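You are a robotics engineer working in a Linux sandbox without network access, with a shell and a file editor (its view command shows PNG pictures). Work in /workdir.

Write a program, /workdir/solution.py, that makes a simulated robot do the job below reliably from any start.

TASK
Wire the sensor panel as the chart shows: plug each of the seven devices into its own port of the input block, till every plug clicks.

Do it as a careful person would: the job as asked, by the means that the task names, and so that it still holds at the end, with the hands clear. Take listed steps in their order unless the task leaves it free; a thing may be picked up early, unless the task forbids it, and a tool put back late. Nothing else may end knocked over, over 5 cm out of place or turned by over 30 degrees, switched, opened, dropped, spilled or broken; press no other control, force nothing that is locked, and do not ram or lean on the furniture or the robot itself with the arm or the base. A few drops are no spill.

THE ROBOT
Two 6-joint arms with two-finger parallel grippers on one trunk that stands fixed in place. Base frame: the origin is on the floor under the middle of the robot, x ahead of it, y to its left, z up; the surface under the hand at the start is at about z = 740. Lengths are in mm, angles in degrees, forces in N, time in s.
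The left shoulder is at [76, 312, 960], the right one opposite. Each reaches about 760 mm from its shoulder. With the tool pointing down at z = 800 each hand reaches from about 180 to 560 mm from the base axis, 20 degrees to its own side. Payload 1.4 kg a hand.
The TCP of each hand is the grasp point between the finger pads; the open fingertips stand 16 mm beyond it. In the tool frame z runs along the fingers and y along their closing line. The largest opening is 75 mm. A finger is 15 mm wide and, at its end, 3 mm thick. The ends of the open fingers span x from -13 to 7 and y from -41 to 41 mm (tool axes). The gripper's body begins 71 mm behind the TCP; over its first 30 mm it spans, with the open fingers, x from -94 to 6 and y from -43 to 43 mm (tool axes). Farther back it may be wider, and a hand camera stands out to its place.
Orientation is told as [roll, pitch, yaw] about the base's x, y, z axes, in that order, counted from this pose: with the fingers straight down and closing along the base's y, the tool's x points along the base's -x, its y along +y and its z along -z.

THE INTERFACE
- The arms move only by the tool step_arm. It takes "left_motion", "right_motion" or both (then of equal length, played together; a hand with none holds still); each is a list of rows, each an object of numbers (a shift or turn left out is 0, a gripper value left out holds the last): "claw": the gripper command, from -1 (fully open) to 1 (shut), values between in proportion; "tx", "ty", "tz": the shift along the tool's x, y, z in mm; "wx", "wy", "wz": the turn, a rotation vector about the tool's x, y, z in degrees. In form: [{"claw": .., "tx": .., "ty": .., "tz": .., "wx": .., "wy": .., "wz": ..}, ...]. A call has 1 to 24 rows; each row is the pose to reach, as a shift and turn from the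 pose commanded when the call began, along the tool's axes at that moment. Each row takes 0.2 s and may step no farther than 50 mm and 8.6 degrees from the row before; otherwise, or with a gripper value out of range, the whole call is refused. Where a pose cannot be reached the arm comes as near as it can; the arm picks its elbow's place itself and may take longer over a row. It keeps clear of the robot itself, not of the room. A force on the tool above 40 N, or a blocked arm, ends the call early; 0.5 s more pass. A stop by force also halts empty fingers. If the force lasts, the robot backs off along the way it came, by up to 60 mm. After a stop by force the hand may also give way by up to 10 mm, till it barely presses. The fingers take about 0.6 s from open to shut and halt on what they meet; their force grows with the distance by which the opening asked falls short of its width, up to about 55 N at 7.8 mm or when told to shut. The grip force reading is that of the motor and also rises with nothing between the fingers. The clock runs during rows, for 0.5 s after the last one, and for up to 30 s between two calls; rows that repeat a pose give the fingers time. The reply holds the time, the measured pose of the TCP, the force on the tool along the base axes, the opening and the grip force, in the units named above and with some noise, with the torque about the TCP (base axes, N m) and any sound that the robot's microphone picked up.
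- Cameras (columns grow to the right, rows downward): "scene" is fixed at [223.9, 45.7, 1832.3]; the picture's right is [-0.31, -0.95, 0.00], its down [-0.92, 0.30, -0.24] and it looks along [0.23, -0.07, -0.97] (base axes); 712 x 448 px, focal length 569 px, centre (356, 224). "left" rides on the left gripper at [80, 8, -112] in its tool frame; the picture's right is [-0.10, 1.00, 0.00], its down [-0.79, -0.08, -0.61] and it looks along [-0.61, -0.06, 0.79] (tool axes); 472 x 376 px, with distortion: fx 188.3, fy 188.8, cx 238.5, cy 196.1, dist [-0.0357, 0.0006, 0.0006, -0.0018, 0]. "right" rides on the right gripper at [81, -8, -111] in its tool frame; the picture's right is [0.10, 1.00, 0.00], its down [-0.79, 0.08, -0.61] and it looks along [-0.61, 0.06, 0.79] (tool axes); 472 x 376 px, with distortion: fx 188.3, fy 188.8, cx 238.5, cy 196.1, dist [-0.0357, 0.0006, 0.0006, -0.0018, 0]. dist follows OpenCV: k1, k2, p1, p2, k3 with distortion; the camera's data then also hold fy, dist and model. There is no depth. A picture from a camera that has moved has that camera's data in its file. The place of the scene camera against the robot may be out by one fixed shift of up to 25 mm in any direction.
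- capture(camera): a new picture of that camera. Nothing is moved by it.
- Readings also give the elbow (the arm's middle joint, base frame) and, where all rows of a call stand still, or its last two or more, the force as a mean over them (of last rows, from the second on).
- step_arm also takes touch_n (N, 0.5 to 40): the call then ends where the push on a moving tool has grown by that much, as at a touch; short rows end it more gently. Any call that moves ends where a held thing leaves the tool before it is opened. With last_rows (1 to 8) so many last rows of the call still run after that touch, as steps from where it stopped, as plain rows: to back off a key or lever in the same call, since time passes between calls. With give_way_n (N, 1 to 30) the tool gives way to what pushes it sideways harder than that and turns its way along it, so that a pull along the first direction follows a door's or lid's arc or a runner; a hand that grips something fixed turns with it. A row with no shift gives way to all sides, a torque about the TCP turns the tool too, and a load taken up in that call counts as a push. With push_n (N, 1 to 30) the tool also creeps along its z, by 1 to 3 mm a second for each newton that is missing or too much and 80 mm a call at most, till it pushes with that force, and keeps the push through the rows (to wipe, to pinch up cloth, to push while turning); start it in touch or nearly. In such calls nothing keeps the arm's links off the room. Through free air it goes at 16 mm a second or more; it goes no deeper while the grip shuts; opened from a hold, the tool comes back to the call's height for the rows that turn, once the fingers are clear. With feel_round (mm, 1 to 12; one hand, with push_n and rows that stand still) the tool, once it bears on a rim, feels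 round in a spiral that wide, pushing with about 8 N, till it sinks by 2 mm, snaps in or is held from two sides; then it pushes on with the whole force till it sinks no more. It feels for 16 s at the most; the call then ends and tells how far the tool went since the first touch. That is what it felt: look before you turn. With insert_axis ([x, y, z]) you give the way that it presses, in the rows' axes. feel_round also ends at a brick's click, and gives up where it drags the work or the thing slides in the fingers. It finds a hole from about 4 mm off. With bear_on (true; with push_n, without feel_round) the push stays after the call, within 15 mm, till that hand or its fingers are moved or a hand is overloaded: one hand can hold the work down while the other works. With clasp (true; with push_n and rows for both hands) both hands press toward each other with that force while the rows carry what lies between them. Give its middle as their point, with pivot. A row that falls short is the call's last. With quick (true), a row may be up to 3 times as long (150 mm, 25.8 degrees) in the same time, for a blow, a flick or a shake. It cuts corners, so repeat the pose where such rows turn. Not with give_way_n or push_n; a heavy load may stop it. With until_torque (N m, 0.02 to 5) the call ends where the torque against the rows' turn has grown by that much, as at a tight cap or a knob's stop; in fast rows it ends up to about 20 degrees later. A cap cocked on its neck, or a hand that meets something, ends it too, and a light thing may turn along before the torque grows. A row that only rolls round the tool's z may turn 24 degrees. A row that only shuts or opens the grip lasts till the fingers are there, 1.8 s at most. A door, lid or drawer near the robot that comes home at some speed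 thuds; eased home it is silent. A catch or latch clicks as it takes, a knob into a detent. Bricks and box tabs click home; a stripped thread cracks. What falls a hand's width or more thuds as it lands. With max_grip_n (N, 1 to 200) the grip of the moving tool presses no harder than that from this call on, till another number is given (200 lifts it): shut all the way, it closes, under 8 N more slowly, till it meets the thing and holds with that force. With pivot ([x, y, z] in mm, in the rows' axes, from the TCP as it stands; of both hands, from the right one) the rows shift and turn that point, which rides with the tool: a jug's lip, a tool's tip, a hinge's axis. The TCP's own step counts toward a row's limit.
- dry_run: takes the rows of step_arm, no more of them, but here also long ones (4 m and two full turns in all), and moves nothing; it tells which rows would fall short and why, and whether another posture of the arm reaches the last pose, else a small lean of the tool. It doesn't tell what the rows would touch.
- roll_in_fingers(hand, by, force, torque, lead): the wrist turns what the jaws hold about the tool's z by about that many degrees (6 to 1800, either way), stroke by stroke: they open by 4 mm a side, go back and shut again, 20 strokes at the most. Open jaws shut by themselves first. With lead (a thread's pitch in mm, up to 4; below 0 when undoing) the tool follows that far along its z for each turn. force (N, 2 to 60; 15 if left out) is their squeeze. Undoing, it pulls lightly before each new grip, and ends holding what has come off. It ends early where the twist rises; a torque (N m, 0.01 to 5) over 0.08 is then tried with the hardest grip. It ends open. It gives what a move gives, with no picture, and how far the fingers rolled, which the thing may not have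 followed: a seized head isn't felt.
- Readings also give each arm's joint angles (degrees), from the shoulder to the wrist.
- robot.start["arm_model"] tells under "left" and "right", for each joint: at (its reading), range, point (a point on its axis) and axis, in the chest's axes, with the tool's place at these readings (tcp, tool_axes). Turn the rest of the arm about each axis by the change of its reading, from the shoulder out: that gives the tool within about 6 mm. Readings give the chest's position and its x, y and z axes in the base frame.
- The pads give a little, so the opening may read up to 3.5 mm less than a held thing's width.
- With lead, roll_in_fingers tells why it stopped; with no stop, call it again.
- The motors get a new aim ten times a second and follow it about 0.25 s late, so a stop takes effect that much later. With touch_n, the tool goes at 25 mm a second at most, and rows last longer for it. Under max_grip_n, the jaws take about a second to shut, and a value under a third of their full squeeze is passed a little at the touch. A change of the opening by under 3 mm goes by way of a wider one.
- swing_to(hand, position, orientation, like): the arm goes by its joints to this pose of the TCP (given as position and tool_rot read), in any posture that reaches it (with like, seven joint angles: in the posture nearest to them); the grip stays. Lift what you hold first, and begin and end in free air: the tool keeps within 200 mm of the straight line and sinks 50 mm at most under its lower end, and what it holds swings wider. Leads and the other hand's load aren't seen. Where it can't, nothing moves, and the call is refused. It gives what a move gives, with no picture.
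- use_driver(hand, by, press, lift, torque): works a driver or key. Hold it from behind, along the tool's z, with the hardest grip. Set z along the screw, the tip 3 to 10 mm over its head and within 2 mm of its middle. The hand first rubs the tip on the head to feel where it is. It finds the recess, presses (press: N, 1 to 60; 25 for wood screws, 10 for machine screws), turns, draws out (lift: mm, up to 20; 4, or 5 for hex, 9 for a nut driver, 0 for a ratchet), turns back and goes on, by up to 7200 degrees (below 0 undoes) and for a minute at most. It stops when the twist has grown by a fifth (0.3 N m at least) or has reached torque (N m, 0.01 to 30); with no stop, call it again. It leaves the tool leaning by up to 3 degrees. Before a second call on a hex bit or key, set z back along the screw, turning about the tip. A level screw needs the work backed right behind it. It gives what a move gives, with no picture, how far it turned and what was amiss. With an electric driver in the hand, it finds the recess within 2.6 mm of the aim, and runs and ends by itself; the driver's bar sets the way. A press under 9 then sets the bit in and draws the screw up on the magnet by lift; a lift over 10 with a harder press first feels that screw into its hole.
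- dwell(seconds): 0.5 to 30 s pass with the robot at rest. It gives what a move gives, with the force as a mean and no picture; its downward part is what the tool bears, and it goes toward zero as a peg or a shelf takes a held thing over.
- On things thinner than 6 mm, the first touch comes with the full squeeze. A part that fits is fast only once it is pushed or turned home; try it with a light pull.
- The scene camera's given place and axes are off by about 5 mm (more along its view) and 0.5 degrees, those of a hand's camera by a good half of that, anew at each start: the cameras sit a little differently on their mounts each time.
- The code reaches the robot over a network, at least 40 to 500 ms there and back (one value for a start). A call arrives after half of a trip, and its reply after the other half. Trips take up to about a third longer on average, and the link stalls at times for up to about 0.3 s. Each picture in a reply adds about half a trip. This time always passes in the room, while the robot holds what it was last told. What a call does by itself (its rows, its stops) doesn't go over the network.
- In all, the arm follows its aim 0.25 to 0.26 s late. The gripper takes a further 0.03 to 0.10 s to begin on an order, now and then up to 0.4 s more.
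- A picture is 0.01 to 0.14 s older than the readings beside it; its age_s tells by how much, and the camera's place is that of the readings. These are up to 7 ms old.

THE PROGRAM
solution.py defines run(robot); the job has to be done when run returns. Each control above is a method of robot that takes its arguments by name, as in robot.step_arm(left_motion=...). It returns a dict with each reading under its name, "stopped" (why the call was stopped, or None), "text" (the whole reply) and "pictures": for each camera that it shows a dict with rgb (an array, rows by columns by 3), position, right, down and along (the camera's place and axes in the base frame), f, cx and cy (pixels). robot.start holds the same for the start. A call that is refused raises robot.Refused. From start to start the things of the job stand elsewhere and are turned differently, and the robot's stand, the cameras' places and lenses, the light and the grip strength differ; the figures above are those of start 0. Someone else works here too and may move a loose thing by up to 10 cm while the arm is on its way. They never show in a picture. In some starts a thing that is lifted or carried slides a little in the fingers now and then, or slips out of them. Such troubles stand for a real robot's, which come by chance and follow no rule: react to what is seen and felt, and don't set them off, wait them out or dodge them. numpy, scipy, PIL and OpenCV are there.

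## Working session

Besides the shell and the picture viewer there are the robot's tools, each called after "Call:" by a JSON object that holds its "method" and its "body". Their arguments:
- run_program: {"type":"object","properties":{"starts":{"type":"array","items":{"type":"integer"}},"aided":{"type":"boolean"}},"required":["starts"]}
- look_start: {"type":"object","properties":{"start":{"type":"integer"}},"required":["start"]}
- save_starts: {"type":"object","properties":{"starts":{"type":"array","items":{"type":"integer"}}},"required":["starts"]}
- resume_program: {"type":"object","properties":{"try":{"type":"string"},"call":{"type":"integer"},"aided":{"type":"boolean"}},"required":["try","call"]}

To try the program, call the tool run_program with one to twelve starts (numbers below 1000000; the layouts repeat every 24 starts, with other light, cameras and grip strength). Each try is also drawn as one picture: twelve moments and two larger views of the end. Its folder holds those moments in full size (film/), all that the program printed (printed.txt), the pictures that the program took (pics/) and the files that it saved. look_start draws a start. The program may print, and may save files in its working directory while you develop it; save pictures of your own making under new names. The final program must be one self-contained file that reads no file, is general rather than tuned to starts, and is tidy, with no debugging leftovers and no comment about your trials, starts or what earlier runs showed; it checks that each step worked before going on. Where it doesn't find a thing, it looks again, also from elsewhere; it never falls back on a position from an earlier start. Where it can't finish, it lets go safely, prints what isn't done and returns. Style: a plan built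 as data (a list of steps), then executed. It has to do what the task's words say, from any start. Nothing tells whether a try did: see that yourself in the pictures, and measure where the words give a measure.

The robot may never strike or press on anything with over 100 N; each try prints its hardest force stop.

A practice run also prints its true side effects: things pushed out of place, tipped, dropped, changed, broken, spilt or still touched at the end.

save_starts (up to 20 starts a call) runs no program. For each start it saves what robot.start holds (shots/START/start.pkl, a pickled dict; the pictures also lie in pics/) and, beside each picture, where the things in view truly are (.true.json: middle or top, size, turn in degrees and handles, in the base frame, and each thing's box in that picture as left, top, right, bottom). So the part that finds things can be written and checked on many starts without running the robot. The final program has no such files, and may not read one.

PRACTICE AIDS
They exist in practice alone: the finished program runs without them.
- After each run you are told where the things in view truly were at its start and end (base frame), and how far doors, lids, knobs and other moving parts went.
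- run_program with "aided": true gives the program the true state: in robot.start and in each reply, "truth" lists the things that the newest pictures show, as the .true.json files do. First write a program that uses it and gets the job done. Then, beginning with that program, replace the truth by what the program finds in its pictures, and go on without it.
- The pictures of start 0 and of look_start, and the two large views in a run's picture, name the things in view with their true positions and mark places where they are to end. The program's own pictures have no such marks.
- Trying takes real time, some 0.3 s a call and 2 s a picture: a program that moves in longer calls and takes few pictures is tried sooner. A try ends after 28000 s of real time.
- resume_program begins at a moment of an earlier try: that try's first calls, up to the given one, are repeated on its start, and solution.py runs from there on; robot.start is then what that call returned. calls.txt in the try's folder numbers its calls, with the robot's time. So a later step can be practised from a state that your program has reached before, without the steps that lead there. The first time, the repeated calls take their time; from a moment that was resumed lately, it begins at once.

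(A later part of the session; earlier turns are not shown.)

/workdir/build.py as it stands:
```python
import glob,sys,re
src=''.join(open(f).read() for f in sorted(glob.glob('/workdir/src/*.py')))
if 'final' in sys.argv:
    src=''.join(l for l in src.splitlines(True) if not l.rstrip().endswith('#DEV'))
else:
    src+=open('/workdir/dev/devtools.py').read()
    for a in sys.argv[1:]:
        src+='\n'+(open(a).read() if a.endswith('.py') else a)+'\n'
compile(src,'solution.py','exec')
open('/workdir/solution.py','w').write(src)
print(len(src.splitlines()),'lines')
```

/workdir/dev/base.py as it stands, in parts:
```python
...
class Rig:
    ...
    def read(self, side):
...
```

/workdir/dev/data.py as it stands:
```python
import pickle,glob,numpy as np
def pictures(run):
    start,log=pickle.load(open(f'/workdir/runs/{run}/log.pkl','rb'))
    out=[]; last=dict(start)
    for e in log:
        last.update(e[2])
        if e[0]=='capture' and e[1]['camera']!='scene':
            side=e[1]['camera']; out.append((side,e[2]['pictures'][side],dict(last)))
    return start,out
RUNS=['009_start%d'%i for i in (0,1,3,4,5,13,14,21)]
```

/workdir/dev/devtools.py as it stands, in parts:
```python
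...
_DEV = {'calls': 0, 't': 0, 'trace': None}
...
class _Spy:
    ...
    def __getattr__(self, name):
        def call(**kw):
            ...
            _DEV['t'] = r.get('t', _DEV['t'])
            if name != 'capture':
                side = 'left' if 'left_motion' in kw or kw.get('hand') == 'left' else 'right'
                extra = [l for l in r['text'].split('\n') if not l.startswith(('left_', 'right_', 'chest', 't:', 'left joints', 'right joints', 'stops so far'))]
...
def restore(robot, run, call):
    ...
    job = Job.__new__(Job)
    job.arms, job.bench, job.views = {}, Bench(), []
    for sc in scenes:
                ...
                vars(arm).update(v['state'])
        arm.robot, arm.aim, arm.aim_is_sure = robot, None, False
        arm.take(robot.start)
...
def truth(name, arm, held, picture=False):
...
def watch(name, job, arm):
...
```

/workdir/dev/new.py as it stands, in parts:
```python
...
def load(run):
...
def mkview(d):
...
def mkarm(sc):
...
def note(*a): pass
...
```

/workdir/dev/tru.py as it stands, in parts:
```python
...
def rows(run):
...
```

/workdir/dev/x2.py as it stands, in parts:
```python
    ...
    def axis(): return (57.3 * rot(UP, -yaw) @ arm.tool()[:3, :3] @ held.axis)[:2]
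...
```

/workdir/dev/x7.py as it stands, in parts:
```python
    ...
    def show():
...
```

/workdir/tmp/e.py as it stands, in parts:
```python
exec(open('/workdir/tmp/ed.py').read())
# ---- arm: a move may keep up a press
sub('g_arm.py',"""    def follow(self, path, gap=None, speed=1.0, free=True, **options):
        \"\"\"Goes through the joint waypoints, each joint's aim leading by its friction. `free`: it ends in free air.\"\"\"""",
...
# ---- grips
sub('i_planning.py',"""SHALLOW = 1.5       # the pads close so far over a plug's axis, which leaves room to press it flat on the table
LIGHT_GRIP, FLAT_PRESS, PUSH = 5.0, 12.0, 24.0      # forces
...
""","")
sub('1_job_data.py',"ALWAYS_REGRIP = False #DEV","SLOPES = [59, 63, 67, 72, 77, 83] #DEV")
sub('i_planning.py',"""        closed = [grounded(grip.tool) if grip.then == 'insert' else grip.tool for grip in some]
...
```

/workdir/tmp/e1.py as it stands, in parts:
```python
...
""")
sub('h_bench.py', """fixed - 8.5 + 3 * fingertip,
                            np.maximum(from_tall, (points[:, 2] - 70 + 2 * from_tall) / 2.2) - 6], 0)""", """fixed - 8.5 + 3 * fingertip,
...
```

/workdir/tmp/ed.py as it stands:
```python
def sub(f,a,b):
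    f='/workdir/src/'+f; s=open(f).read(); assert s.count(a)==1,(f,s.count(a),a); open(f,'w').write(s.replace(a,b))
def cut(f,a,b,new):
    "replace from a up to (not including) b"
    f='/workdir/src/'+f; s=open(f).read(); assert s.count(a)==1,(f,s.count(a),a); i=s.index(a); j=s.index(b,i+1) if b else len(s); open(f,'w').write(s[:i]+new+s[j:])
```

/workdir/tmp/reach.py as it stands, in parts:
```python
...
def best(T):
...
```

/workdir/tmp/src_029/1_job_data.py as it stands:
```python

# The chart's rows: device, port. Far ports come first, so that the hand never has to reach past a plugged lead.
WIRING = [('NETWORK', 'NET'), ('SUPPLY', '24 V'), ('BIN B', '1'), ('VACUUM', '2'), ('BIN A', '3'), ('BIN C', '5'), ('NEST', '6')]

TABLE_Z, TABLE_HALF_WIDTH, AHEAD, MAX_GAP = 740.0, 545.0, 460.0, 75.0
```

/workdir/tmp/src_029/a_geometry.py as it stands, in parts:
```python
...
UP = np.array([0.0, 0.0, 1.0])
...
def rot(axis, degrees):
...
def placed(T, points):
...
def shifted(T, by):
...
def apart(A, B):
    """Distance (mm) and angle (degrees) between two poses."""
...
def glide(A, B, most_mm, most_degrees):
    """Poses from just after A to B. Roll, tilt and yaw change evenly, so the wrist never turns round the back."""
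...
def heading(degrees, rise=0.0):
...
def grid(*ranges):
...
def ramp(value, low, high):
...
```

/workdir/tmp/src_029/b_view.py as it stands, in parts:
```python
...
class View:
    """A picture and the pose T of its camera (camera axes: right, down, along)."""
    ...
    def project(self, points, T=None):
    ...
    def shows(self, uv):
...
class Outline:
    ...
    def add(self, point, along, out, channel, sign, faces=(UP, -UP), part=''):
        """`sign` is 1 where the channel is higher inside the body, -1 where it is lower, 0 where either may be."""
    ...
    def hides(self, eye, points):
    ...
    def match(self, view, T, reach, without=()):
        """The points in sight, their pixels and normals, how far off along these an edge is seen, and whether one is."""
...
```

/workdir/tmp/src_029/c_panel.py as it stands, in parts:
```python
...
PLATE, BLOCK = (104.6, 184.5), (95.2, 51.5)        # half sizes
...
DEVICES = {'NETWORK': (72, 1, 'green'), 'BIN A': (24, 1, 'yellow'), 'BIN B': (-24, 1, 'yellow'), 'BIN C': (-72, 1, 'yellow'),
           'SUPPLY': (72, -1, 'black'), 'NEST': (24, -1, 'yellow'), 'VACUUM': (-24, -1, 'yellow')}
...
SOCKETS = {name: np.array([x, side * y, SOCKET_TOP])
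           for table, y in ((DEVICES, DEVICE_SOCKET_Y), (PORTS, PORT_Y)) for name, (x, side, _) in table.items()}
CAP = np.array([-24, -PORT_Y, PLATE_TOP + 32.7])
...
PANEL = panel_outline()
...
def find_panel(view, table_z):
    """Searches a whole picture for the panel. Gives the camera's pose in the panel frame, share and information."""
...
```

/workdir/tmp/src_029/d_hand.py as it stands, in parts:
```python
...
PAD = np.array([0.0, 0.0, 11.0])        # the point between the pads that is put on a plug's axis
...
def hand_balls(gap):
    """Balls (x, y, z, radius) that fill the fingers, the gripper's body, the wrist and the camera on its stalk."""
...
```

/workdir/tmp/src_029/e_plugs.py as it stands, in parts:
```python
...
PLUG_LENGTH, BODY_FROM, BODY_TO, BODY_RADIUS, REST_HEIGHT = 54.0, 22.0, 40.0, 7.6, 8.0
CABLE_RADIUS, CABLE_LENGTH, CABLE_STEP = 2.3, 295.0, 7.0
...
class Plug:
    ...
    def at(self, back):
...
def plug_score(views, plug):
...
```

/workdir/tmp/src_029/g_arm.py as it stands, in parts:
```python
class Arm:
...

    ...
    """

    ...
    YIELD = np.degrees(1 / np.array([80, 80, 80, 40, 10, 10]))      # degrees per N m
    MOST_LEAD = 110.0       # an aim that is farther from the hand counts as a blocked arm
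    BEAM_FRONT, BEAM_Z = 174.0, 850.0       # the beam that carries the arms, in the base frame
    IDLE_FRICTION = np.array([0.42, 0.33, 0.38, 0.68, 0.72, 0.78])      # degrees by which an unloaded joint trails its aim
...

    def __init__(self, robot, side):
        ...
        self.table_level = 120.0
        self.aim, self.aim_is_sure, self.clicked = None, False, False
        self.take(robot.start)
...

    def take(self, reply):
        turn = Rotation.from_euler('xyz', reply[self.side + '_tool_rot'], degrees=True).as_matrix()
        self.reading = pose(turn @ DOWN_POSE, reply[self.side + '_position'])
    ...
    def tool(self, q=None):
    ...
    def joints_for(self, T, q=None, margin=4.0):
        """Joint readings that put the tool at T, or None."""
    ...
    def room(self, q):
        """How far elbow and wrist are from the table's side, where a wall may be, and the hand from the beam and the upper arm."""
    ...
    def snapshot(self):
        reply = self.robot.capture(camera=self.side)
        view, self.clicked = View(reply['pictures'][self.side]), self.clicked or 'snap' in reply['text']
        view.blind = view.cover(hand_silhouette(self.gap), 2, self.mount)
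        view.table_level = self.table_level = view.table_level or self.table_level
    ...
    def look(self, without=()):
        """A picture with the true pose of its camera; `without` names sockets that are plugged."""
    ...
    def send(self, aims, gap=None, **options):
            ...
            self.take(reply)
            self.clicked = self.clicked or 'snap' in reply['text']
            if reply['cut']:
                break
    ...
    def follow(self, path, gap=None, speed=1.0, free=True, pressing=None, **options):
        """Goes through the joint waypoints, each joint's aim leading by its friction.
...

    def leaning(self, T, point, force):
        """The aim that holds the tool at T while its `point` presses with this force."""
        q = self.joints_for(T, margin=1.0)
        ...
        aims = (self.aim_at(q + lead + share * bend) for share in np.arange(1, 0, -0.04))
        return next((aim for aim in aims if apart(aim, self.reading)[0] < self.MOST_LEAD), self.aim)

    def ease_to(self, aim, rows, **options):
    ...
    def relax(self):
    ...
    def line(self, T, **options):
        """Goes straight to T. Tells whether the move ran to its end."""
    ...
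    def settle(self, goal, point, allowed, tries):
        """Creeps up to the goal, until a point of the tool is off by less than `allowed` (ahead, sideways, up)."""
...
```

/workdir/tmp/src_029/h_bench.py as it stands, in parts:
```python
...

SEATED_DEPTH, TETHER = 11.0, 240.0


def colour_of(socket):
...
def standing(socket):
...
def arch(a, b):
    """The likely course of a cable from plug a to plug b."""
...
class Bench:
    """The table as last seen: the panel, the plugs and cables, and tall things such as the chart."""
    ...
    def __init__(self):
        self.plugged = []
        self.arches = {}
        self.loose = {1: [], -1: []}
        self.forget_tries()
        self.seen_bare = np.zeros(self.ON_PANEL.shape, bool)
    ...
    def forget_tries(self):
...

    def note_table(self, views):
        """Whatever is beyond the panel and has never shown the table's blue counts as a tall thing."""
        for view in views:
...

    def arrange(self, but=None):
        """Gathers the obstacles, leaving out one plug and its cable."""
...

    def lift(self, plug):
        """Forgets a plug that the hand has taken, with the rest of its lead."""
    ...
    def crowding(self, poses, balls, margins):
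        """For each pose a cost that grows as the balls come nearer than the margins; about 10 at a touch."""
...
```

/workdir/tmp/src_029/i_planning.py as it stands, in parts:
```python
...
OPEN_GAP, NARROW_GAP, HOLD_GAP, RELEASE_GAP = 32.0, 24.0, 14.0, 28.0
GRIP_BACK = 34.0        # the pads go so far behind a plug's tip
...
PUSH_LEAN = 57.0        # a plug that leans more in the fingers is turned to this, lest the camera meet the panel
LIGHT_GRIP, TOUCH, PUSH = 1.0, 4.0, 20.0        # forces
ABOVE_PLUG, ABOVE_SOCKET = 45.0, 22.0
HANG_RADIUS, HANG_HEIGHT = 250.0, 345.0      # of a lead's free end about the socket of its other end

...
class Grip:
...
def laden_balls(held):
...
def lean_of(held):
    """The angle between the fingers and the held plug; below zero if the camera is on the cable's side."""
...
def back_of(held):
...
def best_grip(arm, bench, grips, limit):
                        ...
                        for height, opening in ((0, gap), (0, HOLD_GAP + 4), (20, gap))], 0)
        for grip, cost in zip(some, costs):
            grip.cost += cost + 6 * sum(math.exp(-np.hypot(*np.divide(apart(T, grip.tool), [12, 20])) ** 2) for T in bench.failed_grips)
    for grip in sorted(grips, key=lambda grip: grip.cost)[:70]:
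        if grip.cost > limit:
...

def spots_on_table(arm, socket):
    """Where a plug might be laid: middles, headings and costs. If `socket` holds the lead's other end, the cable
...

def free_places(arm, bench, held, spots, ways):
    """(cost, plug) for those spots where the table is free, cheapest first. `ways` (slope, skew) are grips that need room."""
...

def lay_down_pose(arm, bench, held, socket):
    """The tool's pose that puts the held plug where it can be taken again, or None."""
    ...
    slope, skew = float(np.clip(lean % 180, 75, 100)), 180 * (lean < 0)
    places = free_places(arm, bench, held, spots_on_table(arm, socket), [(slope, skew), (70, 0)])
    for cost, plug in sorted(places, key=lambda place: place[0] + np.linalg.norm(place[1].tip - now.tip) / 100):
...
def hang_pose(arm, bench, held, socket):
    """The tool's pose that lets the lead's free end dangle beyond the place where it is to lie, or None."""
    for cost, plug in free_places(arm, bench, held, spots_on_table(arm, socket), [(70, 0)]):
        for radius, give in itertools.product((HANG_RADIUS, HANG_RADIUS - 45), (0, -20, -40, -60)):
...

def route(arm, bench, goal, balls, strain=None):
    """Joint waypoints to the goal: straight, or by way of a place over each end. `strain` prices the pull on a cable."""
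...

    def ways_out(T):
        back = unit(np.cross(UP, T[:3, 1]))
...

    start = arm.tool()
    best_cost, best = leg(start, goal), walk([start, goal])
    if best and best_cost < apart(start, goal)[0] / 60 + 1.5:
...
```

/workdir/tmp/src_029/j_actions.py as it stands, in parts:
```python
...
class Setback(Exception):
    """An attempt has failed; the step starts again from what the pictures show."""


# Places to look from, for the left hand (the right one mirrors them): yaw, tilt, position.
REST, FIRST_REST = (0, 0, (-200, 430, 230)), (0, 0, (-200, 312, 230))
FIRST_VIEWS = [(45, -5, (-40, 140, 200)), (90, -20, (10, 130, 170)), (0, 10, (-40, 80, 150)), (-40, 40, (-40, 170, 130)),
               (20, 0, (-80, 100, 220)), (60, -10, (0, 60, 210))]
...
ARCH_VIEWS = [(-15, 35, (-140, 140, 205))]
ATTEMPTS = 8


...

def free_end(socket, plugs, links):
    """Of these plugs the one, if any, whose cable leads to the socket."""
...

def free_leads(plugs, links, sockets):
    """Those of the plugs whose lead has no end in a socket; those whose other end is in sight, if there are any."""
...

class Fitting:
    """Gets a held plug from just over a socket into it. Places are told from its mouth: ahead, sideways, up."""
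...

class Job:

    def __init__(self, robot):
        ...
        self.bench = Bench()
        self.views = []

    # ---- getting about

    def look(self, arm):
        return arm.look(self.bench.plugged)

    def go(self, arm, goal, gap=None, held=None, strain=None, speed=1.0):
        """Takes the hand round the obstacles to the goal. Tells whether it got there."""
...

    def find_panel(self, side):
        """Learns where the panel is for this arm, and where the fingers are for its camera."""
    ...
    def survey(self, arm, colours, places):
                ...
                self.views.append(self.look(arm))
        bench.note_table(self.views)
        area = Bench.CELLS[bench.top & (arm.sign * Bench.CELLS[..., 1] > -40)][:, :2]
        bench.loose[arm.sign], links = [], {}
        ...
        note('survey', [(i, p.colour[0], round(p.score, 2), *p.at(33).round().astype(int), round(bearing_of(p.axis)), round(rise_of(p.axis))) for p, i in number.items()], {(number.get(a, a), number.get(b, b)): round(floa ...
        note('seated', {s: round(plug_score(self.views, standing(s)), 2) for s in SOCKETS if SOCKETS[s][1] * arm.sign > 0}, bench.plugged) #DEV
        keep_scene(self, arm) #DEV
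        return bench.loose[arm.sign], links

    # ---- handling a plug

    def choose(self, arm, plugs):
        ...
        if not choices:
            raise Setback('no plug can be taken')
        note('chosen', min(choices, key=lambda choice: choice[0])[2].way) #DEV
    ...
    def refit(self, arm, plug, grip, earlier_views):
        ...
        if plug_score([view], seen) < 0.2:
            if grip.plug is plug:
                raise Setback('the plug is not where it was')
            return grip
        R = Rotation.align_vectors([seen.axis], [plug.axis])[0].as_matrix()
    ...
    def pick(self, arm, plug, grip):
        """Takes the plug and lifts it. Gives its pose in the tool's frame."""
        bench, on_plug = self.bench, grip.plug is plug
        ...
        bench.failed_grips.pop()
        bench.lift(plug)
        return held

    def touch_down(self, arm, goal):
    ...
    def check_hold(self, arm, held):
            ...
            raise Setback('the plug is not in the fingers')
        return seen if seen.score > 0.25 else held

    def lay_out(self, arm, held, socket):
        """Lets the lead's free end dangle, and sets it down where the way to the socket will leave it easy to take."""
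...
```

```bash
cd /workdir; cat > tmp/m4.py <<'E'
exec(open('/workdir/dev/new.py').read())
import copy
W=eval(sys.argv[1])
for run in ('029_start7','029_start4'):
  views,scenes=load(run)
  for side in ('left','right'):
    sc=[s for s in scenes.values() if s['side']==side][2]; arm=mkarm(sc); d=views[sc['views'][0]]
    print(run,side,[ (None if (q:=arm.joints_for(station(arm,*p),arm.rest,8.0)) is None else round(arm.room(q))) for p in W])
def cover(places):
    X=grid(np.arange(220,-230,-30),np.arange(480,-61,-20),[8]); n=np.zeros(len(X),int)
    for p in places:
        v=mkview(d); v.T=station(arm,*p)@arm.mount; Y=X*[1,arm.sign,1]
        n+=v.shows(v.project(Y))&~PANEL.hides(v.T[:3,3],Y+[0,0,1]*(np.abs(Y[:,:2])<PLATE).all(1)[:,None]*8)&(np.linalg.norm(Y-v.T[:3,3],axis=1)<400)&((Y-v.T[:3,3])@v.T[:3,2]>50)
    return n.reshape(15,-1)
a,b=cover(SURVEY),cover(SURVEY+ARCH_VIEWS+W)
for x,r,s in zip(np.arange(220,-230,-30),a,b): print(f'{x:5d}',''.join(map(str,r)),' ',''.join(map(str,s)))
E
python3 tmp/m4.py "[(-50,0,(-110,90,230)),(60,-20,(-130,70,230)),(90,-20,(60,60,240)),(0,30,(20,300,200)),(0,20,(30,60,250))]"
```

```text
029_start7 left [112, 161, None, 166, None]
029_start7 right [None, 150, None, 151, None]
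029_start4 left [None, 149, None, 97, None]
029_start4 right [99, 147, 117, 168, 138]
  220 0111222222222111111111100000   0111222222222111111111211000
  190 0112222222222221111111000000   0112333333333331112222111111
  160 0022222222222222211111000000   0133333333333333332222111111
  130 0001122222222222221111000000   1112233333333333554433222221
  100 0001111223333333321111000000   1112222334444555544443111112
   70 0000123334444440000221000000   1111234445556660000454000002
   40 0011123333444442111222000000   1122234444578882112776000002
   10 1111112344444440000432000000   22222235668888800001098000002
  -20 1111113344444440000333000000   1111124466667770000999000003
  -50 1111222334444444444433000000   1111333446666666677877000002
  -80 1122222233444444444433000000   1122222344566666666877000002
 -110 1111222233344444444433221000   1111222233356666666666664333
 -140 0000022334444444444433211100   0000022334444667777766544433
 -170 0111111223334444444322111100   0111111223334566666655444433
 -200 0111111111233333232221110000   0111111111233345454443343333
```

```bash
cd /workdir; sed -i 's/arm.rest,8.0/arm.rest,5.0/' tmp/m4.py; python3 tmp/m4.py "[(-20,15,(-50,80,235)),(-70,-5,(-130,120,230)),(60,-20,(-140,70,230)),(80,5,(-120,330,200)),(45,15,(10,330,200))]"
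```

```text
029_start7 left [135, 130, 162, 119, 137]
029_start7 right [85, None, 154, 127, 128]
029_start4 left [48, None, 153, 74, 99]
029_start4 right [119, 120, 141, 124, 153]
  220 0111222222222111111111100000   0111222222232111111111100000
  190 0112222222222221111111000000   0112233333333332221111000000
  160 0022222222222222211111000000   0023333333333333322211000000
  130 0001122222222222221111000000   0112233333344433332221000000
  100 0001111223333333321111000000   1112223445555555543211000000
   70 0000123334444440000221000000   1111345556667770000332000000
   40 0011123333444442111222000000   1133345555899992111543000000
   10 1111112344444440000432000000   2333334689999980000876000001
  -20 1111113344444440000333000000   3333346689999880000777000002
  -50 1111222334444444444433000000   3333555668888887778877000002
  -80 1122222233444444444433000000   2244444565777767777877000002
 -110 1111222233344444444433221000   3333444344577766667777654333
 -140 0000022334444444444433211100   2222233445666767777767655533
 -170 0111111223334444444322111100   2333222334456666666655445533
 -200 0111111111233333232221110000   2322222222355555454443343223
```

```bash
cd /workdir; cat > tmp/m5.py <<'E'
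exec(open('/workdir/dev/new.py').read())
import re
def nums(s): return [float(x) for x in re.findall(r'-?\d+\.?\d*(?:e-?\d+)?',s)]
B=[];S2=[]
for d in sorted(glob.glob(f'/workdir/runs/029*')):
    run=d.split('/')[-1]; views,scenes=load(run); S=sorted(scenes)
    for l in open(d+'/trace.txt'):
        m=re.match(r'#(\d+) t\d+ c\d+ +(.*)',l)
        if not m: continue
        c,t=int(m.group(1)),m.group(2)
        if t.startswith('=== STEP'): step=(re.findall(r"'([^']*)'",t)+[''])[0]
        if t.startswith('chosen') and step in DEVICES: before=[Plug(*p) for p in scenes[max(k for k in S if k<=c)]['plugs']]
        if t.startswith('ties'):
            now=[Plug(*p) for p in scenes[max(k for k in S if k<=c)]['plugs']]; T=np.reshape(nums(t),(-1,4)); rows=[]
            for r in T:
                p=min(now,key=lambda p:np.linalg.norm(p.at(33)-r[:3]))
                dd=min([np.linalg.norm(p.at(30)-o.at(30)) for o in before if o.axis@p.axis>0.8 and o.colour==p.colour]+[999])
                rows.append((r[3],round(dd)))
            rows.sort(reverse=True)
            if rows: B.append(rows[0])
            S2+=rows[1:]
            if rows and (rows[0][1]<20 or rows[0][0]<0 or any(a>-0.5 and b>12 for a,b in rows[1:])): print(run[9:],c,step,[(float(a),b) for a,b in rows])
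B=np.array(B);S2=np.array(S2); print(len(B),np.percentile(B[:,0],[5,25,50]),len(S2),(S2[:,1]<12).mean(),np.percentile(S2[:,0],[50,90,99]))
E
python3 tmp/m5.py | cut -c1-150
```

```text
1 194 24 V [(0.93, 999), (0.06, 999)]
10 285 1 [(1.11, 999), (-0.26, 999), (-0.71, 0), (-0.74, 0), (-0.81, 0), (-0.82, 0)]
10 370 2 [(0.99, 999), (-0.21, 71), (-0.85, 0), (-0.85, 0)]
10 587 3 [(-0.53, 35), (-0.72, 2), (-0.74, 5)]
10 597 3 [(-0.52, 35), (-0.74, 2), (-0.76, 4)]
10 607 3 [(-0.51, 35), (-0.73, 2), (-0.74, 5)]
10 617 3 [(-0.55, 35), (-0.76, 1), (-0.77, 4)]
10 627 3 [(-0.75, 4), (-0.75, 2), (-0.78, 35)]
10 637 3 [(-0.5, 35), (-0.75, 2), (-0.76, 5)]
10 647 3 [(-0.65, 35), (-0.76, 4), (-0.76, 1)]
10 657 3 [(-0.5, 35), (-0.75, 5), (-0.76, 1)]
11 169 24 V [(0.93, 999), (0.1, 999), (0.07, 999)]
11 194 24 V [(0.16, 999), (-0.2, 999)]
11 358 2 [(1.1, 999), (-0.2, 63), (-0.87, 48), (-0.88, 47)]
11 626 3 [(-0.18, 4), (-0.2, 1), (-0.23, 999)]
11 643 3 [(0.14, 4), (0.08, 999), (-0.21, 1)]
11 664 3 [(0.13, 4), (0.05, 999), (-0.2, 1)]
11 685 3 [(0.14, 4), (0.07, 999), (-0.2, 1)]
11 728 3 [(0.14, 4), (0.06, 999)]
11 749 3 [(-0.13, 4), (-0.19, 1), (-0.22, 999)]
11 770 3 [(0.13, 4), (0.06, 999), (-0.2, 1)]
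12 200 24 V [(0.46, 999), (-0.02, 67), (-0.43, 999), (-0.53, 129)]
12 433 2 [(1.1, 999), (0.11, 999), (-0.85, 0), (-0.85, 0)]
18 155 24 V [(0.81, 999), (-0.21, 999), (-0.25, 999)]
20 281 24 V [(0.8, 999), (0.09, 999)]
20 305 24 V [(1.04, 999), (-0.19, 999)]
20 365 24 V [(0.07, 999), (-0.2, 999)]
20 380 24 V [(0.06, 999), (-0.09, 999)]
20 404 24 V [(-0.19, 999)]
20 462 24 V [(-0.08, 999)]
20 487 24 V [(-0.04, 999)]
20 649 2 [(1.08, 999), (-0.2, 80), (-0.86, 20), (-0.87, 0)]
20 826 5 [(-0.04, 291)]
22 253 1 [(1.08, 999), (-0.35, 196), (-0.58, 999), (-0.6, 999), (-0.93, 1), (-0.93, 0)]
22 440 3 [(-0.01, 82), (-0.38, 999), (-0.46, 999), (-0.62, 2)]
22 465 3 [(0.16, 99), (-0.46, 999), (-0.51, 2), (-0.68, 272)]
22 660 6 [(0.14, 999), (-0.1, 999)]
7 201 24 V [(0.07, 1), (-0.03, 94)]
7 216 24 V [(0.15, 94), (-0.26, 999)]
7 379 2 [(1.15, 79), (0.12, 68), (-0.6, 0), (-0.63, 0)]
7 732 6 [(-0.01, 999)]
8 682 5 [(-0.03, 999)]
9 221 24 V [(1.01, 999), (0.11, 999)]
9 381 2 [(0.99, 50), (-0.2, 187), (-0.88, 126), (-0.93, 44)]
9 655 6 [(0.11, 999), (-0.13, 999)]
119 [-0.5   0.13  0.83] 164 0.6280487804878049 [-0.81 -0.11  0.11]
```

```bash
cd /workdir; cat > tmp/e30.py <<'E'
exec(open('/workdir/tmp/ed.py').read())
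# ---- arm
f='g_arm.py'
sub(f,"""    MOST_LEAD = 110.0       # an aim that is farther from the hand counts as a blocked arm
""","")
sub(f,"self.aim, self.aim_is_sure, self.clicked = None, False, False","self.aim, self.aim_is_sure, self.heard = None, False, set()")
sub(f,"""    def take(self, reply):
""","""    def listen(self, reply):
        self.heard |= {sound for sound in (LATCHING, UNLATCHING) if sound in reply['text']}

    def take(self, reply):
        self.listen(reply)
""")
sub(f,"""        view, self.clicked = View(reply['pictures'][self.side]), self.clicked or 'snap' in reply['text']
""","""        self.listen(reply)
        view = View(reply['pictures'][self.side])
""")
sub(f,"""            self.clicked = self.clicked or 'snap' in reply['text']
""","")
sub(f,'''    def leaning(self, T, point, force):
        """The aim that holds the tool at T while its `point` presses with this force."""''','''    def leaning(self, T, point, force):
        """The aim that holds the tool at T while its `point` presses with this force. One too far off counts as blocked."""''')
sub(f,"apart(aim, self.reading)[0] < self.MOST_LEAD), self.aim)","apart(aim, self.reading)[0] < 10 + 5 * max(np.linalg.norm(force), 20)), self.aim)")
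sub('1_job_data.py',"TABLE_Z,","LATCHING, UNLATCHING = 'snap', 'pop'        # what the microphone tells\nTABLE_Z,")
# ---- bench
f='h_bench.py'
sub(f,"SEATED_DEPTH, TETHER = 11.0, 240.0\n","SEATED_DEPTH = 11.0\n")
sub(f,"""        self.plugged = []
        self.arches = {}
        self.loose = {1: [], -1: []}
""","""        self.plugged, self.doubtful = [], set()     # sockets with a plug in them; those whose plug has to be set anew
        self.arches = {}        # the cable between each pair of joined sockets
        self.loose = {1: [], -1: []}        # plugs lying on the left and on the right
        self.bystanders = []        # plugs as they lay before the present lead was lifted
""")
sub(f,"""    def note_table(self, views):
""","""    def is_fast(self, socket):
        return socket in self.plugged and socket not in self.doubtful

    def vacate(self, socket):
        self.plugged.remove(socket)
        self.doubtful.discard(socket)
        self.arches = {pair: curve for pair, curve in self.arches.items() if socket not in pair}
        self.arrange()

    def note_table(self, views):
""")
cut(f,"    def arrange(self, but=None):","    def lift(",'''    def arrange(self, but=None, vacant=None):
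        """Gathers the obstacles, leaving out a loose plug or the one in a socket, with its cable."""
        def tree(parts):
            return cKDTree(np.vstack([[0, 0, -500], *parts]))
        backs, loose = np.arange(6, 50, 5.0), [plug for plug in self.loose[1] + self.loose[-1] if plug is not but]
        cables = np.vstack([[0, 0, -500], *[plug.cable for plug in loose], *[self.arches[pair] for pair in self.arches if vacant not in pair]])
        if but is not None:
            cables = cables[cdist(cables, but.cable[:22]).min(1) > 7]
        self.fixed = tree([standing(socket).at(backs) for socket in self.plugged if socket != vacant]
                          + [centre - 7 * UP for centre in [*SOCKETS.values(), CAP]])
        self.movable, self.bendable = tree([plug.at(backs) for plug in loose]), tree([cables])

''')
# ---- planning
f='i_planning.py'
sub(f,"LIGHT_GRIP, TOUCH, PUSH = 1.0, 4.0, 20.0        # forces\n","LIGHT_GRIP, TOUCH, RUB, PUSH, HARD_PUSH = 1.0, 3.5, 2.0, 20.0, 28.0      # forces\n")
sub(f,"HANG_RADIUS, HANG_HEIGHT =","TETHER, CARRY_HEIGHT = 210.0, 190.0     # for the tail of a plug whose lead is plugged in at the other end\nHANG_RADIUS, HANG_HEIGHT =")
sub(f,"""        for grip, cost in zip(some, costs):
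            grip.cost += cost + 6 * sum(math.exp(-np.hypot(*np.divide(apart(T, grip.tool), [12, 20])) ** 2) for T in bench.failed_grips)
""","""        beside = bench.bendable.query([placed(grip.tool, PAD + [[0, -10, 0], [0, 10, 0]]) for grip in some])[0].min(1)
        for grip, cost in zip(some, costs + 6 * ramp(-beside, -13, -7)):      # a cable beside the plug might be pinched with it
            tried = np.reshape([apart(T, grip.tool) for T in bench.failed_grips], (-1, 2))
            grip.cost += cost + (np.exp(-(tried[:, 0] / 14) ** 2) * (2 + 5 * np.exp(-(tried[:, 1] / 20) ** 2))).sum()
""")
cut(f,"def spots_on_table(","def free_places(",'''def open_spots(arm):
    """Where a free lead's plug might be laid: middles, headings and costs."""
    x, y, pointing = grid(np.arange(-130, 100, 32), np.arange(230, 431, 33), [200, 230, 260]).T
    return np.c_[x, arm.sign * y, 0 * x], arm.sign * pointing, ((pointing - 240) / 60) ** 2 + ((y - 280) / 120) ** 2


def tethered_spots(arm, socket):
    """The same for a lead whose cable arches from the socket to the table and curls on from there."""
    bearing = np.arange(39, 160, 6)
    pointing = arm.sign * (bearing + 42)
    return SOCKETS[socket] + 130 * heading(arm.sign * bearing) + 61 * heading(pointing), pointing, ((bearing - 87) / 35) ** 2


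def relay_spots(arm):
    """The same for a lead that the other arm is to have: in front of the panel, on that arm's side."""
    x, y, pointing = grid([-175, -160, -145], np.arange(0, 181, 30), [230, 260]).T
    return np.c_[x, -arm.sign * y, 0 * x], arm.sign * pointing, ((y - 180) / 60) ** 2


''')
sub(f,"def lay_down_pose(arm, bench, held, socket):","def lay_down_pose(arm, bench, held, spots):")
sub(f,"free_places(arm, bench, held, spots_on_table(arm, socket), [(slope, skew), (70, 0)])","free_places(arm, bench, held, spots, [(slope, skew), (70, 0)])")
sub(f,"spots_on_table(arm, socket), [(70, 0)]","tethered_spots(arm, socket), [(70, 0)]")
cut(f,"def route(arm","    def ways_out(T):",'''def strain(tails, mate):
    """Prices the places of a plug's tail where its cable is taut, or so low and slack that it may wind round the mate."""
    span = np.linalg.norm(tails - standing(mate).at(PLUG_LENGTH), axis=1)
    return (np.maximum(span - TETHER, 0) / 10) ** 2 + (np.maximum(CARRY_HEIGHT - tails[:, 2], 0) / 60) ** 2


def route(arm, bench, goal, gap, held, mate):
    """Joint waypoints to the goal, or None: straight, or by way of a place over each end."""
    balls = laden_balls(held) if held else hand_balls(max(gap or 0, 2 * round(arm.gap / 2)))

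    def leg(A, B):
        poses = glide(A, B, 22, 10)
        pull = strain(np.array([placed(T, held.at(PLUG_LENGTH)) for T in poses]), mate) if mate else 0
        return apart(A, B)[0] / 60 + (bench.crowding(poses, balls, [14, 12, 16]) + pull).sum()

''')
sub(f,"""    start = arm.tool()
    best_cost""","""    if all(arm.joints_for(goal, q, margin=2.5) is None for q in (arm.rest, arm.q)):
        return None
    start = arm.tool()
    best_cost""")
E
python3 tmp/e30.py && git -C . status 2>/dev/null | head -1
cat > src/j_fitting.py <<'E'


# ---------------------------------------------------------------- getting a plug into a socket

class Fitting:
    """A held plug at a socket. Places are told from the socket's mouth: ahead, sideways, up."""

    def __init__(self, arm, held, yaw, mouth, plugged):
        self.arm, self.held, self.yaw, self.mouth, self.plugged = arm, held, yaw, mouth, plugged

    def tip(self):
        return rot(UP, -self.yaw) @ (placed(self.arm.tool(), self.held.tip) - self.mouth)

    def tool_for(self, tip, give=0.0, lean=None):
        held = self.held if lean is None else swivelled(self.held, lean)
        return upright(held, self.yaw, self.mouth + rot(UP, self.yaw) @ tip, give)

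    def press_along(self, goal, speed, rub=0.0):
        self.arm.line(goal, speed=speed, free=False, pressing=(self.held.tip, rub * heading(self.yaw) - TOUCH * UP))
        self.arm.look(self.plugged)

    def find_mouth(self, give):
        """The camera can't tell well how far ahead the plug is. So its nose is set on the near rim and slid on till it drops in."""
        arm = self.arm
        for behind, aside in ((7, 0), (9.5, 0), (4, 1.5), (7, -1.5)):
            above = self.tool_for([-behind, aside, 6], give)
            arm.line(above, speed=0.3)
            arm.look(self.plugged)
            arm.settle(above, self.held.tip, [2.5, 1.0, 2.5], 2)
            note('before', 'yaw', self.yaw, 'give', give, 'tip', self.tip()) #DEV
            truth('before', arm, self.held) #DEV
            arm.line(shifted(above, -8 * UP), speed=0.08, free=False)
            rim = self.tip()[2]
            self.press_along(self.tool_for([6, aside, rim - 0.7], give), 0.015, RUB)
            ahead, sideways, height = self.tip()
            note('lowered tip', self.tip(), 'rim', rim.round(1)) #DEV
            truth('lowered', arm, self.held) #DEV
            if -5 < ahead < 5.5 and abs(sideways) < 4 and -10.5 < height < min(rim - 2.3, -2.3):
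                return True
            self.withdraw()
        return False

    def told_lean(self):
        """How the plug must lean in the fingers for its nose to be in the middle of the socket."""
        T, back = self.arm.tool(), back_of(self.held)
        run = (self.mouth - placed(T, self.held.at(back)))[:2]
        x, _, z = [*run, -math.sqrt(max(back ** 2 - run @ run, 1))] @ T[:3, :3]
        return math.degrees(math.atan2(x, z))

    def stand_up(self, lean):
        """Raises the wrist while the socket holds the nose, so that the plug turns to this lean in a light grip.

        Tells whether the socket still bears the plug.
        """
        self.arm.grip(0, max_grip_n=LIGHT_GRIP)
        behind, depth = 4.5, self.tip()[2] - 1
        for _ in range(3):
            self.press_along(self.tool_for([-behind, 0, depth], lean=lean), 0.15)
            self.held = swivelled(self.held, self.told_lean())
            note('stood up, lean', round(lean_of(self.held)), 'tip', self.tip(), 'gap', self.arm.gap) #DEV
            truth('stood', self.arm, self.held) #DEV
            if lean_of(self.held) < lean + 4 or self.tip()[2] < -14:
                break
            behind += 0.6 * (lean_of(self.held) - lean)
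        self.arm.grip(0, max_grip_n=200)
        return self.tip()[2] > -14

    def push(self, force, gives):
        """Pushes while rocking the hand to each of these angles, till the plug clicks. Tells whether it did."""
        arm = self.arm
        for give in gives:
            if LATCHING not in arm.heard and self.tip()[2] > -19:
                arm.ease_to(arm.leaning(self.tool_for([0, 0, self.tip()[2] - 3], give), self.held.tip, -force * UP), 8)
                note('pressed', give, 'F', _DEV['last'][arm.side + '_ft_force'], 'tip', self.tip(), LATCHING in arm.heard) #DEV
                truth('pressed', arm, self.held, True) #DEV
        arm.relax()
        return LATCHING in arm.heard

    def push_home(self):
        """A plug only latches upright, and how it leans in the fingers is known to a few degrees at best."""
        surprise = self.told_lean() - lean_of(self.held)
        self.held = swivelled(self.held, lean_of(self.held) + surprise - np.clip(surprise, -7, 1))
        note('lean', round(lean_of(self.held)), 'surprise', round(surprise)) #DEV
        if lean_of(self.held) > PUSH_LEAN + 6 and not self.stand_up(PUSH_LEAN - 2):
            return False
        if self.push(PUSH, [1, 6]) or self.push(HARD_PUSH, [3]):
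            return True
        return self.tip()[2] > -14 and self.stand_up(PUSH_LEAN - 9) and self.push(HARD_PUSH, [3, 9, 15, -3])

    def withdraw(self):
        """Draws the plug clear of the socket, pulling harder while it sticks. Tells whether it came out."""
        arm, heard = self.arm, set(self.arm.heard)
        for pull in (3, 10, 16, 22, 28):
            arm.ease_to(arm.leaning(self.tool_for([0, 0, self.tip()[2] + 6], 3), self.held.tip, pull * UP), 5)
            note('pulled', pull, self.tip()) #DEV
            if self.tip()[2] > 2:
                break
        clear = self.tip()[2] > 2
        if clear:
            arm.line(self.tool_for([0, 0, ABOVE_SOCKET]), speed=0.3, free=False)
        else:
            arm.relax()
        arm.heard = heard
        return clear
E
cp src/j_actions.py tmp/j_actions_029.py; python3 - <<'E'
s=open('/workdir/src/j_actions.py').read()
i=s.index('class Fitting:'); j=s.index('class Job:')
open('/workdir/src/k_job.py','w').write(s[:i]+s[j:])
import os; os.remove('/workdir/src/j_actions.py')
E
python3 tmp/k5.py 029 2>&1 | tail -22 | cut -c1-200
```

```text
/workdir/tmp/k5.py:26: RuntimeWarning: Mean of empty slice.
  B=A[(A[:,1]>lo)&(A[:,1]<=hi)]; print(lo,hi,len(B),'lowered tilt',B[:,2].mean().round(1),B[:,2].std().round(1),'pressed tilt',B[:,3].mean().round(1),B[:,3].std().round(1),'ok',B[:,4].mean().round(2),
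numpy/_core/_methods.py:144: RuntimeWarning: invalid value encountered in scalar divide
  ret = ret.dtype.type(ret / rcount)
numpy/_core/_methods.py:222: RuntimeWarning: Degrees of freedom <= 0 for slice
  ret = _var(a, axis=axis, dtype=dtype, out=out, ddof=ddof,
numpy/_core/_methods.py:180: RuntimeWarning: invalid value encountered in divide
  arrmean = um.true_divide(arrmean, div, out=arrmean,
numpy/_core/_methods.py:214: RuntimeWarning: invalid value encountered in scalar divide
  ret = ret.dtype.type(ret / rcount)
-20 -7.5 10 lowered tilt 1.0 3.3 pressed tilt 4.0 3.5 ok 0.5 eb 2.9
-7.5 -5.5 22 lowered tilt 2.0 2.0 pressed tilt 2.3 3.0 ok 0.86 eb 1.8
-5.5 -3.5 42 lowered tilt 2.9 1.7 pressed tilt 0.8 2.7 ok 0.83 eb 1.5
-3.5 -1.5 11 lowered tilt 4.1 1.0 pressed tilt 1.4 3.1 ok 0.82 eb 1.0
-1.5 1.5 4 lowered tilt 7.8 1.9 pressed tilt 5.8 2.8 ok 0.5 eb 2.0
1.5 20 0 lowered tilt nan nan pressed tilt nan nan ok nan eb nan
good entries: ahead [-4.   -3.27 -1.94 -0.7   1.37  2.71  5.  ] drop [-9.2  -8.32 -7.17 -5.6  -4.53 -3.94 -2.7 ]
others [[10.4 -4.  -2.4  0. ]
 [ 8.4 -0.3 -2.7  1. ]
 [10.4 -0.9 -4.5  0. ]]
```

```bash
cd /workdir; cat > tmp/e31.py <<'E'
exec(open('/workdir/tmp/ed.py').read())
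f='k_job.py'
sub(f,'''what the pictures show."""
''','''what the pictures show."""


class NothingToTake(Setback):
    """The pictures show no plug that will do."""
''')
sub(f,"ATTEMPTS = 8\n","""WIDE_VIEWS = [(45, 15, (10, 330, 200)), (80, 5, (-120, 330, 200)), (60, -20, (-140, 70, 230)), (-70, -5, (-130, 120, 230)), (-20, 15, (-50, 80, 235))]
ATTEMPTS, PATIENCE = 14, 4
""")
cut(f,"def free_end(","def free_leads(",'''def free_end(socket, plugs, links, bystanders):
    """Of these plugs the one, if any, whose cable leads to the socket. It has moved since its lead was lifted."""
    tail, ties = standing(socket).at(PLUG_LENGTH), {}
    for plug in plugs:
        if np.linalg.norm(plug.at(PLUG_LENGTH) - tail) < CABLE_LENGTH:
            unmoved = any(np.linalg.norm(plug.at(30) - other.at(30)) < 10 and plug.axis @ other.axis > 0.9 for other in bystanders)
            ties[plug] = (link(links, plug, [socket]) - 0.7 * link(links, plug, plugs) + 0.3 * plug.score
                          - cdist([tail], plug.cable).min() / 300 - 0.6 * unmoved)
    note('ties', [(p.at(33).round(), round(t, 2)) for p, t in ties.items()]) #DEV
    return [plug for plug in ties if ties[plug] == max(ties.values()) and ties[plug] > -0.35]


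''')
sub(f,"""        self.views = []

    # ---- getting about
""","""        self.views = []
        self.held = None        # the plug in the working hand, in the tool's frame

    def arm_at(self, socket):
        return self.arms['left' if SOCKETS[socket][1] > 0 else 'right']

    # ---- getting about
""")
cut(f,"    def go(self","    def find_panel(self",'''    def go(self, arm, goal, gap=None, mate=None, speed=1.0):
        """Takes the hand round the obstacles to the goal; `mate` holds the other end of its lead. Tells whether it got there."""
        path = route(arm, self.bench, goal, gap, self.held, mate)
        arrived = path is not None and not arm.follow(path, gap, speed)['cut']
        if self.held and arm.gap < 1.5:
            self.held = None
            raise Setback('the lead has slipped out of the fingers')
        return arrived

    def rest(self, side):
        arm = self.arms[side]
        goal = station(arm, *(REST if arm.sightings else FIRST_REST))
        if apart(arm.tool(), goal)[0] > 80:
            self.bench.arrange()
            if not self.go(arm, goal):
                arm.line(shifted(arm.tool(), 60 * UP), speed=0.5)
                q = arm.joints_for(goal, arm.rest)
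                if not self.go(arm, goal) and q is not None:
                    arm.follow([q])
        return apart(arm.tool(), goal)[0] < 100

    def make_way_for(self, arm):
        self.rest('left' if arm.side == 'right' else 'right')

''')
sub(f,"""        bench.note_table(self.views)
        area""","""        if len(self.views) < 2:
            raise Setback('the hand cannot get to look at the table')
        bench.note_table(self.views)
        area""")
sub(f,"""        note('seated', {s: round(plug_score(self.views, standing(s)), 2) for s in SOCKETS if SOCKETS[s][1] * arm.sign > 0}, bench.plugged) #DEV
""","")
sub(f,"""    # ---- handling a plug
""",'''    def check_sockets(self, arm):
        """If a plug was heard to unlatch, it is one that the pictures miss, or else that of the device last worked on."""
        bench = self.bench
        plugged = [socket for socket in bench.plugged if self.arm_at(socket) is arm]
        empty = [socket for socket in plugged if plug_score(self.views, standing(socket)) < -0.44]
        if UNLATCHING in arm.heard:
            arm.heard.discard(UNLATCHING)
            bench.doubtful.update(empty or [socket for socket in plugged if socket in DEVICES][-1:])
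        if bench.doubtful or empty: note('DOUBT', bench.doubtful, 'empty', empty) #DEV
        for socket in bench.doubtful.intersection(empty):
            bench.vacate(socket)

    # ---- handling a plug
''')
sub(f,"raise Setback('no plug can be taken')","raise NothingToTake('no plug can be taken')")
sub(f,"""            if grip.plug is plug:
                raise""","""            if grip.plug is plug:
                self.bench.bystanders += [plug] * (plug.score < 0.45)
                raise""")
sub(f,'"""Takes the plug and lifts it. Gives its pose in the tool\'s frame."""','"""Takes the plug and lifts it."""')
sub(f,"""        bench.lift(plug)
        return held
""","""        bench.lift(plug)
        self.held = held
""")
sub(f,"return seen if seen.score > 0.25 else held","return seen if seen.score > 0.25 else replace(held, score=seen.score)")
cut(f,"    def lay_out(self",None,'''    def pull_out(self, arm, socket):
        """Takes hold of the plug that stands in the socket and draws it out."""
        bench, plug, axis = self.bench, standing(socket), rot([0, 1, 0], PUSH_LEAN - 2) @ UP
        held = Plug(plug.colour, PAD + GRIP_BACK * axis, axis)
        note('PULL OUT', socket) #DEV
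        bench.arrange(vacant=socket)
        yaws = [yaw for yaw, _ in approaches(arm, bench, held, socket)[:3]]
        bench.arrange()
        for yaw in yaws:
            goal = upright(held, yaw, plug.tip)
            if self.go(arm, backed_off(goal, yaw), OPEN_GAP):
                break
        else:
            raise Setback('the way to the plug is blocked')
        self.look(arm)
        arm.line(goal, speed=0.3, free=False)
        self.look(arm)
        arm.settle(goal, PAD, [2, 2, 2], 2)
        held = self.between_fingers(arm, Grip(plug, GRIP_BACK, goal), 0, False)
        arm.grip(0)
        if arm.gap < 10:
            bench.vacate(socket)
            raise Setback('the socket is empty')
        if not Fitting(arm, held, yaw, SOCKETS[socket], bench.plugged).withdraw():
            bench.doubtful.discard(socket)
            raise Setback('the plug is fast after all')
        self.held = self.check_hold(arm, held)
        bench.vacate(socket)

    def lay_out(self, arm, socket):
        """Lets the lead's free end dangle, and sets it down where the way to the socket will leave it easy to take."""
        watch('picked', self, arm) #DEV
        goal = hang_pose(arm, self.bench, self.held, socket)
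        if goal is not None and self.go(arm, goal):
            watch('hung', self, arm) #DEV
            arm.line(shifted(goal, -75 * UP), speed=0.2)
            watch('sunk', self, arm) #DEV

    def insert(self, arm, socket, mate, gap):
        """Carries the held plug, which the fingers closed on to this gap, to the socket, pushes it home and lets go of it."""
        bench, mouth, taken = self.bench, SOCKETS[socket], self.held
        for yaw, give in approaches(arm, bench, taken, socket)[:3]:
            if self.go(arm, upright(taken, yaw, mouth + ABOVE_SOCKET * UP, give), mate=mate, speed=0.6):
                break
        else:
            raise Setback('the way to the socket is blocked')
        watch('hover', self, arm) #DEV
        held = self.held = self.check_hold(arm, taken)
        if arm.gap < gap - 0.25 or held.score < 0.1 or not -2.7 < back_of(held) - back_of(taken) < 1.8:
            raise Setback('the plug has moved in the fingers')
        arm.heard.discard(LATCHING)
        fitting = Fitting(arm, held, yaw, mouth, bench.plugged)
        latched = fitting.find_mouth(give) and fitting.push_home()
        if not latched and fitting.withdraw() and arm.gap > 10:
            raise Setback('the plug does not go in')
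        bench.plugged.append(socket)
        self.held = None
        arm.grip(RELEASE_GAP)
        arm.line(backed_off(arm.tool(), yaw), speed=0.5)
        if not latched:
            bench.doubtful.add(socket)
            raise Setback('the plug has not clicked, and has not come back with the hand')

    def put_away(self, arm, mate=None):
        """Lays whatever the hand holds on the table, and lets go; `mate` holds the lead's other end, if any does."""
        if self.held and arm.gap > 1.5:
            goal = lay_down_pose(arm, self.bench, self.held, tethered_spots(arm, mate) if mate else open_spots(arm))
            path = None if goal is None else route(arm, self.bench, shifted(goal, 25 * UP), None, self.held, mate)
            if path is not None and not arm.follow(path, speed=0.6)['cut']:
                arm.line(goal, speed=0.3, free=False)
        self.held = None
        arm.grip(OPEN_GAP)
        arm.line(shifted(arm.tool(), 45 * UP), speed=0.5)

    # ---- steps

    def plug_in(self, arm, pair, places):
        """Sets one plug of a pair's lead: a doubtful one, else the device's, else the port's."""
        bench, colour = self.bench, colour_of(pair[0])
        colours = {colour_of(device) for device, port in WIRING if self.arm_at(device) is arm and port not in bench.plugged}
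        plugs, links = self.survey(arm, sorted(colours | {colour}), places + ARCH_VIEWS * (pair[0] in bench.plugged))
        self.check_sockets(arm)
        socket, mate = sorted(pair, key=lambda socket: (socket not in bench.doubtful, socket in bench.plugged))
        mate = mate if mate in bench.plugged else None
        if bench.is_fast(socket):
            return
        note('=== STEP', [socket]) #DEV
        try:
            if socket in bench.doubtful:
                self.pull_out(arm, socket)
            else:
                wanted = [plug for plug in plugs if plug.colour == colour]
                wanted = free_end(mate, wanted, links, bench.bystanders) if mate else free_leads(wanted, links, bench.plugged)
                self.pick(arm, *self.choose(arm, wanted))
            gap = arm.gap
            if not fits_socket(self.held):
                raise Setback('the grip is not fit for a socket')
            if not mate:
                socket, bench.bystanders = pair[0], list(plugs)
                self.lay_out(arm, socket)
            self.insert(arm, socket, mate, gap)
        except Setback as setback:
            note('SETBACK', socket, setback) #DEV
            self.put_away(arm, mate)
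            raise
        if mate:
            bench.arches[pair] = arch(*map(standing, pair))

    def connect(self, *pair):
        """Joins a device to its port. If the lead's second end proves too hard to get, the first is drawn out to begin afresh."""
        arm, bench = self.arm_at(pair[0]), self.bench
        trouble, unseen = 0, False
        for _ in range(ATTEMPTS):
            if all(map(bench.is_fast, pair)) and UNLATCHING not in arm.heard:
                break
            if not trouble:
                bench.forget_tries()
            self.make_way_for(arm)
            try:
                self.plug_in(arm, pair, SURVEY + WIDE_VIEWS * unseen)
                trouble, unseen = 0, False
            except Setback as setback:
                unseen = isinstance(setback, NothingToTake)
                trouble += 2 if unseen else 1
            ends = [socket for socket in pair if socket in bench.plugged]
            if trouble >= PATIENCE and len(ends) == 1 and bench.is_fast(ends[0]):
                trouble, unseen = 0, False
                bench.doubtful.update(ends)
            elif trouble >= PATIENCE and unseen:
                break
        return all(map(bench.is_fast, pair))

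    def relay(self, side):
        """If the other arm lacks a lead and this one has it, lays it in front of the panel on the other's side."""
        arm, bench = self.arms[side], self.bench
        lacking = {colour_of(device) for device, port in WIRING if self.arm_at(device) is not arm and not {device, port} & set(bench.plugged)}
        for _ in range(3 if lacking else 0):
            self.make_way_for(arm)
            try:
                plugs, links = self.survey(arm, sorted(lacking), SURVEY + WIDE_VIEWS)
                self.pick(arm, *self.choose(arm, free_leads(plugs, links, bench.plugged)))
                goal = lay_down_pose(arm, bench, self.held, relay_spots(arm))
                if goal is None or not any(self.go(arm, shifted(goal, [0, 190 * arm.sign, height])) for height in (250, 170)):
                    raise Setback('the way to the other side is blocked')
                if arm.line(shifted(goal, 25 * UP), speed=0.4) and arm.line(goal, speed=0.3, free=False):
                    self.held = None
                    self.put_away(arm)
                    return True
                raise Setback('the lead could not be laid down')
            except NothingToTake:
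                break
            except Setback as setback:
                note('SETBACK', 'relay', setback) #DEV
                self.put_away(arm)
        return not lacking


SIDES = ['left', 'right']
CLEAR = [(Job.rest, side) for side in SIDES]
FIND = [(step, side) for side in SIDES for step in (Job.find_panel, Job.rest)]
WIRE = [(Job.connect, device, port) for device, port in WIRING] + CLEAR
RELAY = [(Job.relay, side) for side in SIDES]
PLAN = CLEAR + FIND + WIRE + RELAY + WIRE + WIRE      # a step that has nothing left to do moves nothing


def run(robot):
    job = Job(robot)
    for step, *arguments in PLAN:
        note('=== STEP', step.__name__, arguments) #DEV
        if not step(job, *arguments) and step is Job.find_panel:
            print('The panel was not found.')
            break
    for device, port in WIRING:
        if not (job.bench.is_fast(device) and job.bench.is_fast(port)):
            print('Not done:', device, 'to port', port)
''')
f='/workdir/dev/devtools.py'; s=open(f).read()
s=s.replace("            if name != 'capture':\n","            if name == 'capture' and 'heard' in r['text']:\n                note('  call capture', [l for l in r['text'].split('\\n') if 'heard' in l])\n            if name != 'capture':\n")
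s=s.replace("job.arms, job.bench, job.views = {}, Bench(), []","job.arms, job.bench, job.views, job.held = {}, Bench(), [], None")
s=s.replace("arm.robot, arm.aim, arm.aim_is_sure = robot, None, False","arm.robot, arm.aim, arm.aim_is_sure, arm.heard = robot, None, False, set()")
open(f,'w').write(s)
E
python3 tmp/e31.py; python3 build.py; grep -n "spots_on_table\|clicked\|MOST_LEAD\|let_go\|lay_down(" src/*.py; sed -n 1,30p runs/029_start5/trace.txt | grep -c . ; python3 dev/sum.py 029_start5 | cut -c1-150 | tail -12
```

```text
1968 lines
src/k_job.py:312:            raise Setback('the plug has not clicked, and has not come back with the hand')
30
BIN C !!#662 no plug can be taken
BIN C !!#673 no plug can be taken
BIN C !!#684 no plug can be taken
BIN C !!#695 no plug can be taken
BIN C !!#706 no plug can be taken
BIN C !!#717 no plug can be taken
BIN C !!#728 no plug can be taken
NEST #740 g[59 0 0 32] z7!!#749 a finger stands on something
NEST #760 g[59 0 0 32] z3b32d1s-3 h14/3 h14/-5 y80#781(1,-2,-1)^(-1,-6,0)^(2,0,-3)pCOK
6 #819 g[72 -8 10 32] z2b40d-1s9 h14/4 !!#830 unfit
6 #845 g[67 -8 0 32] z2b38d-1s1 h14/1 y20#862(1,0,-5)u61u54COK
   ok/setbacks [12, 15] calls 878
```

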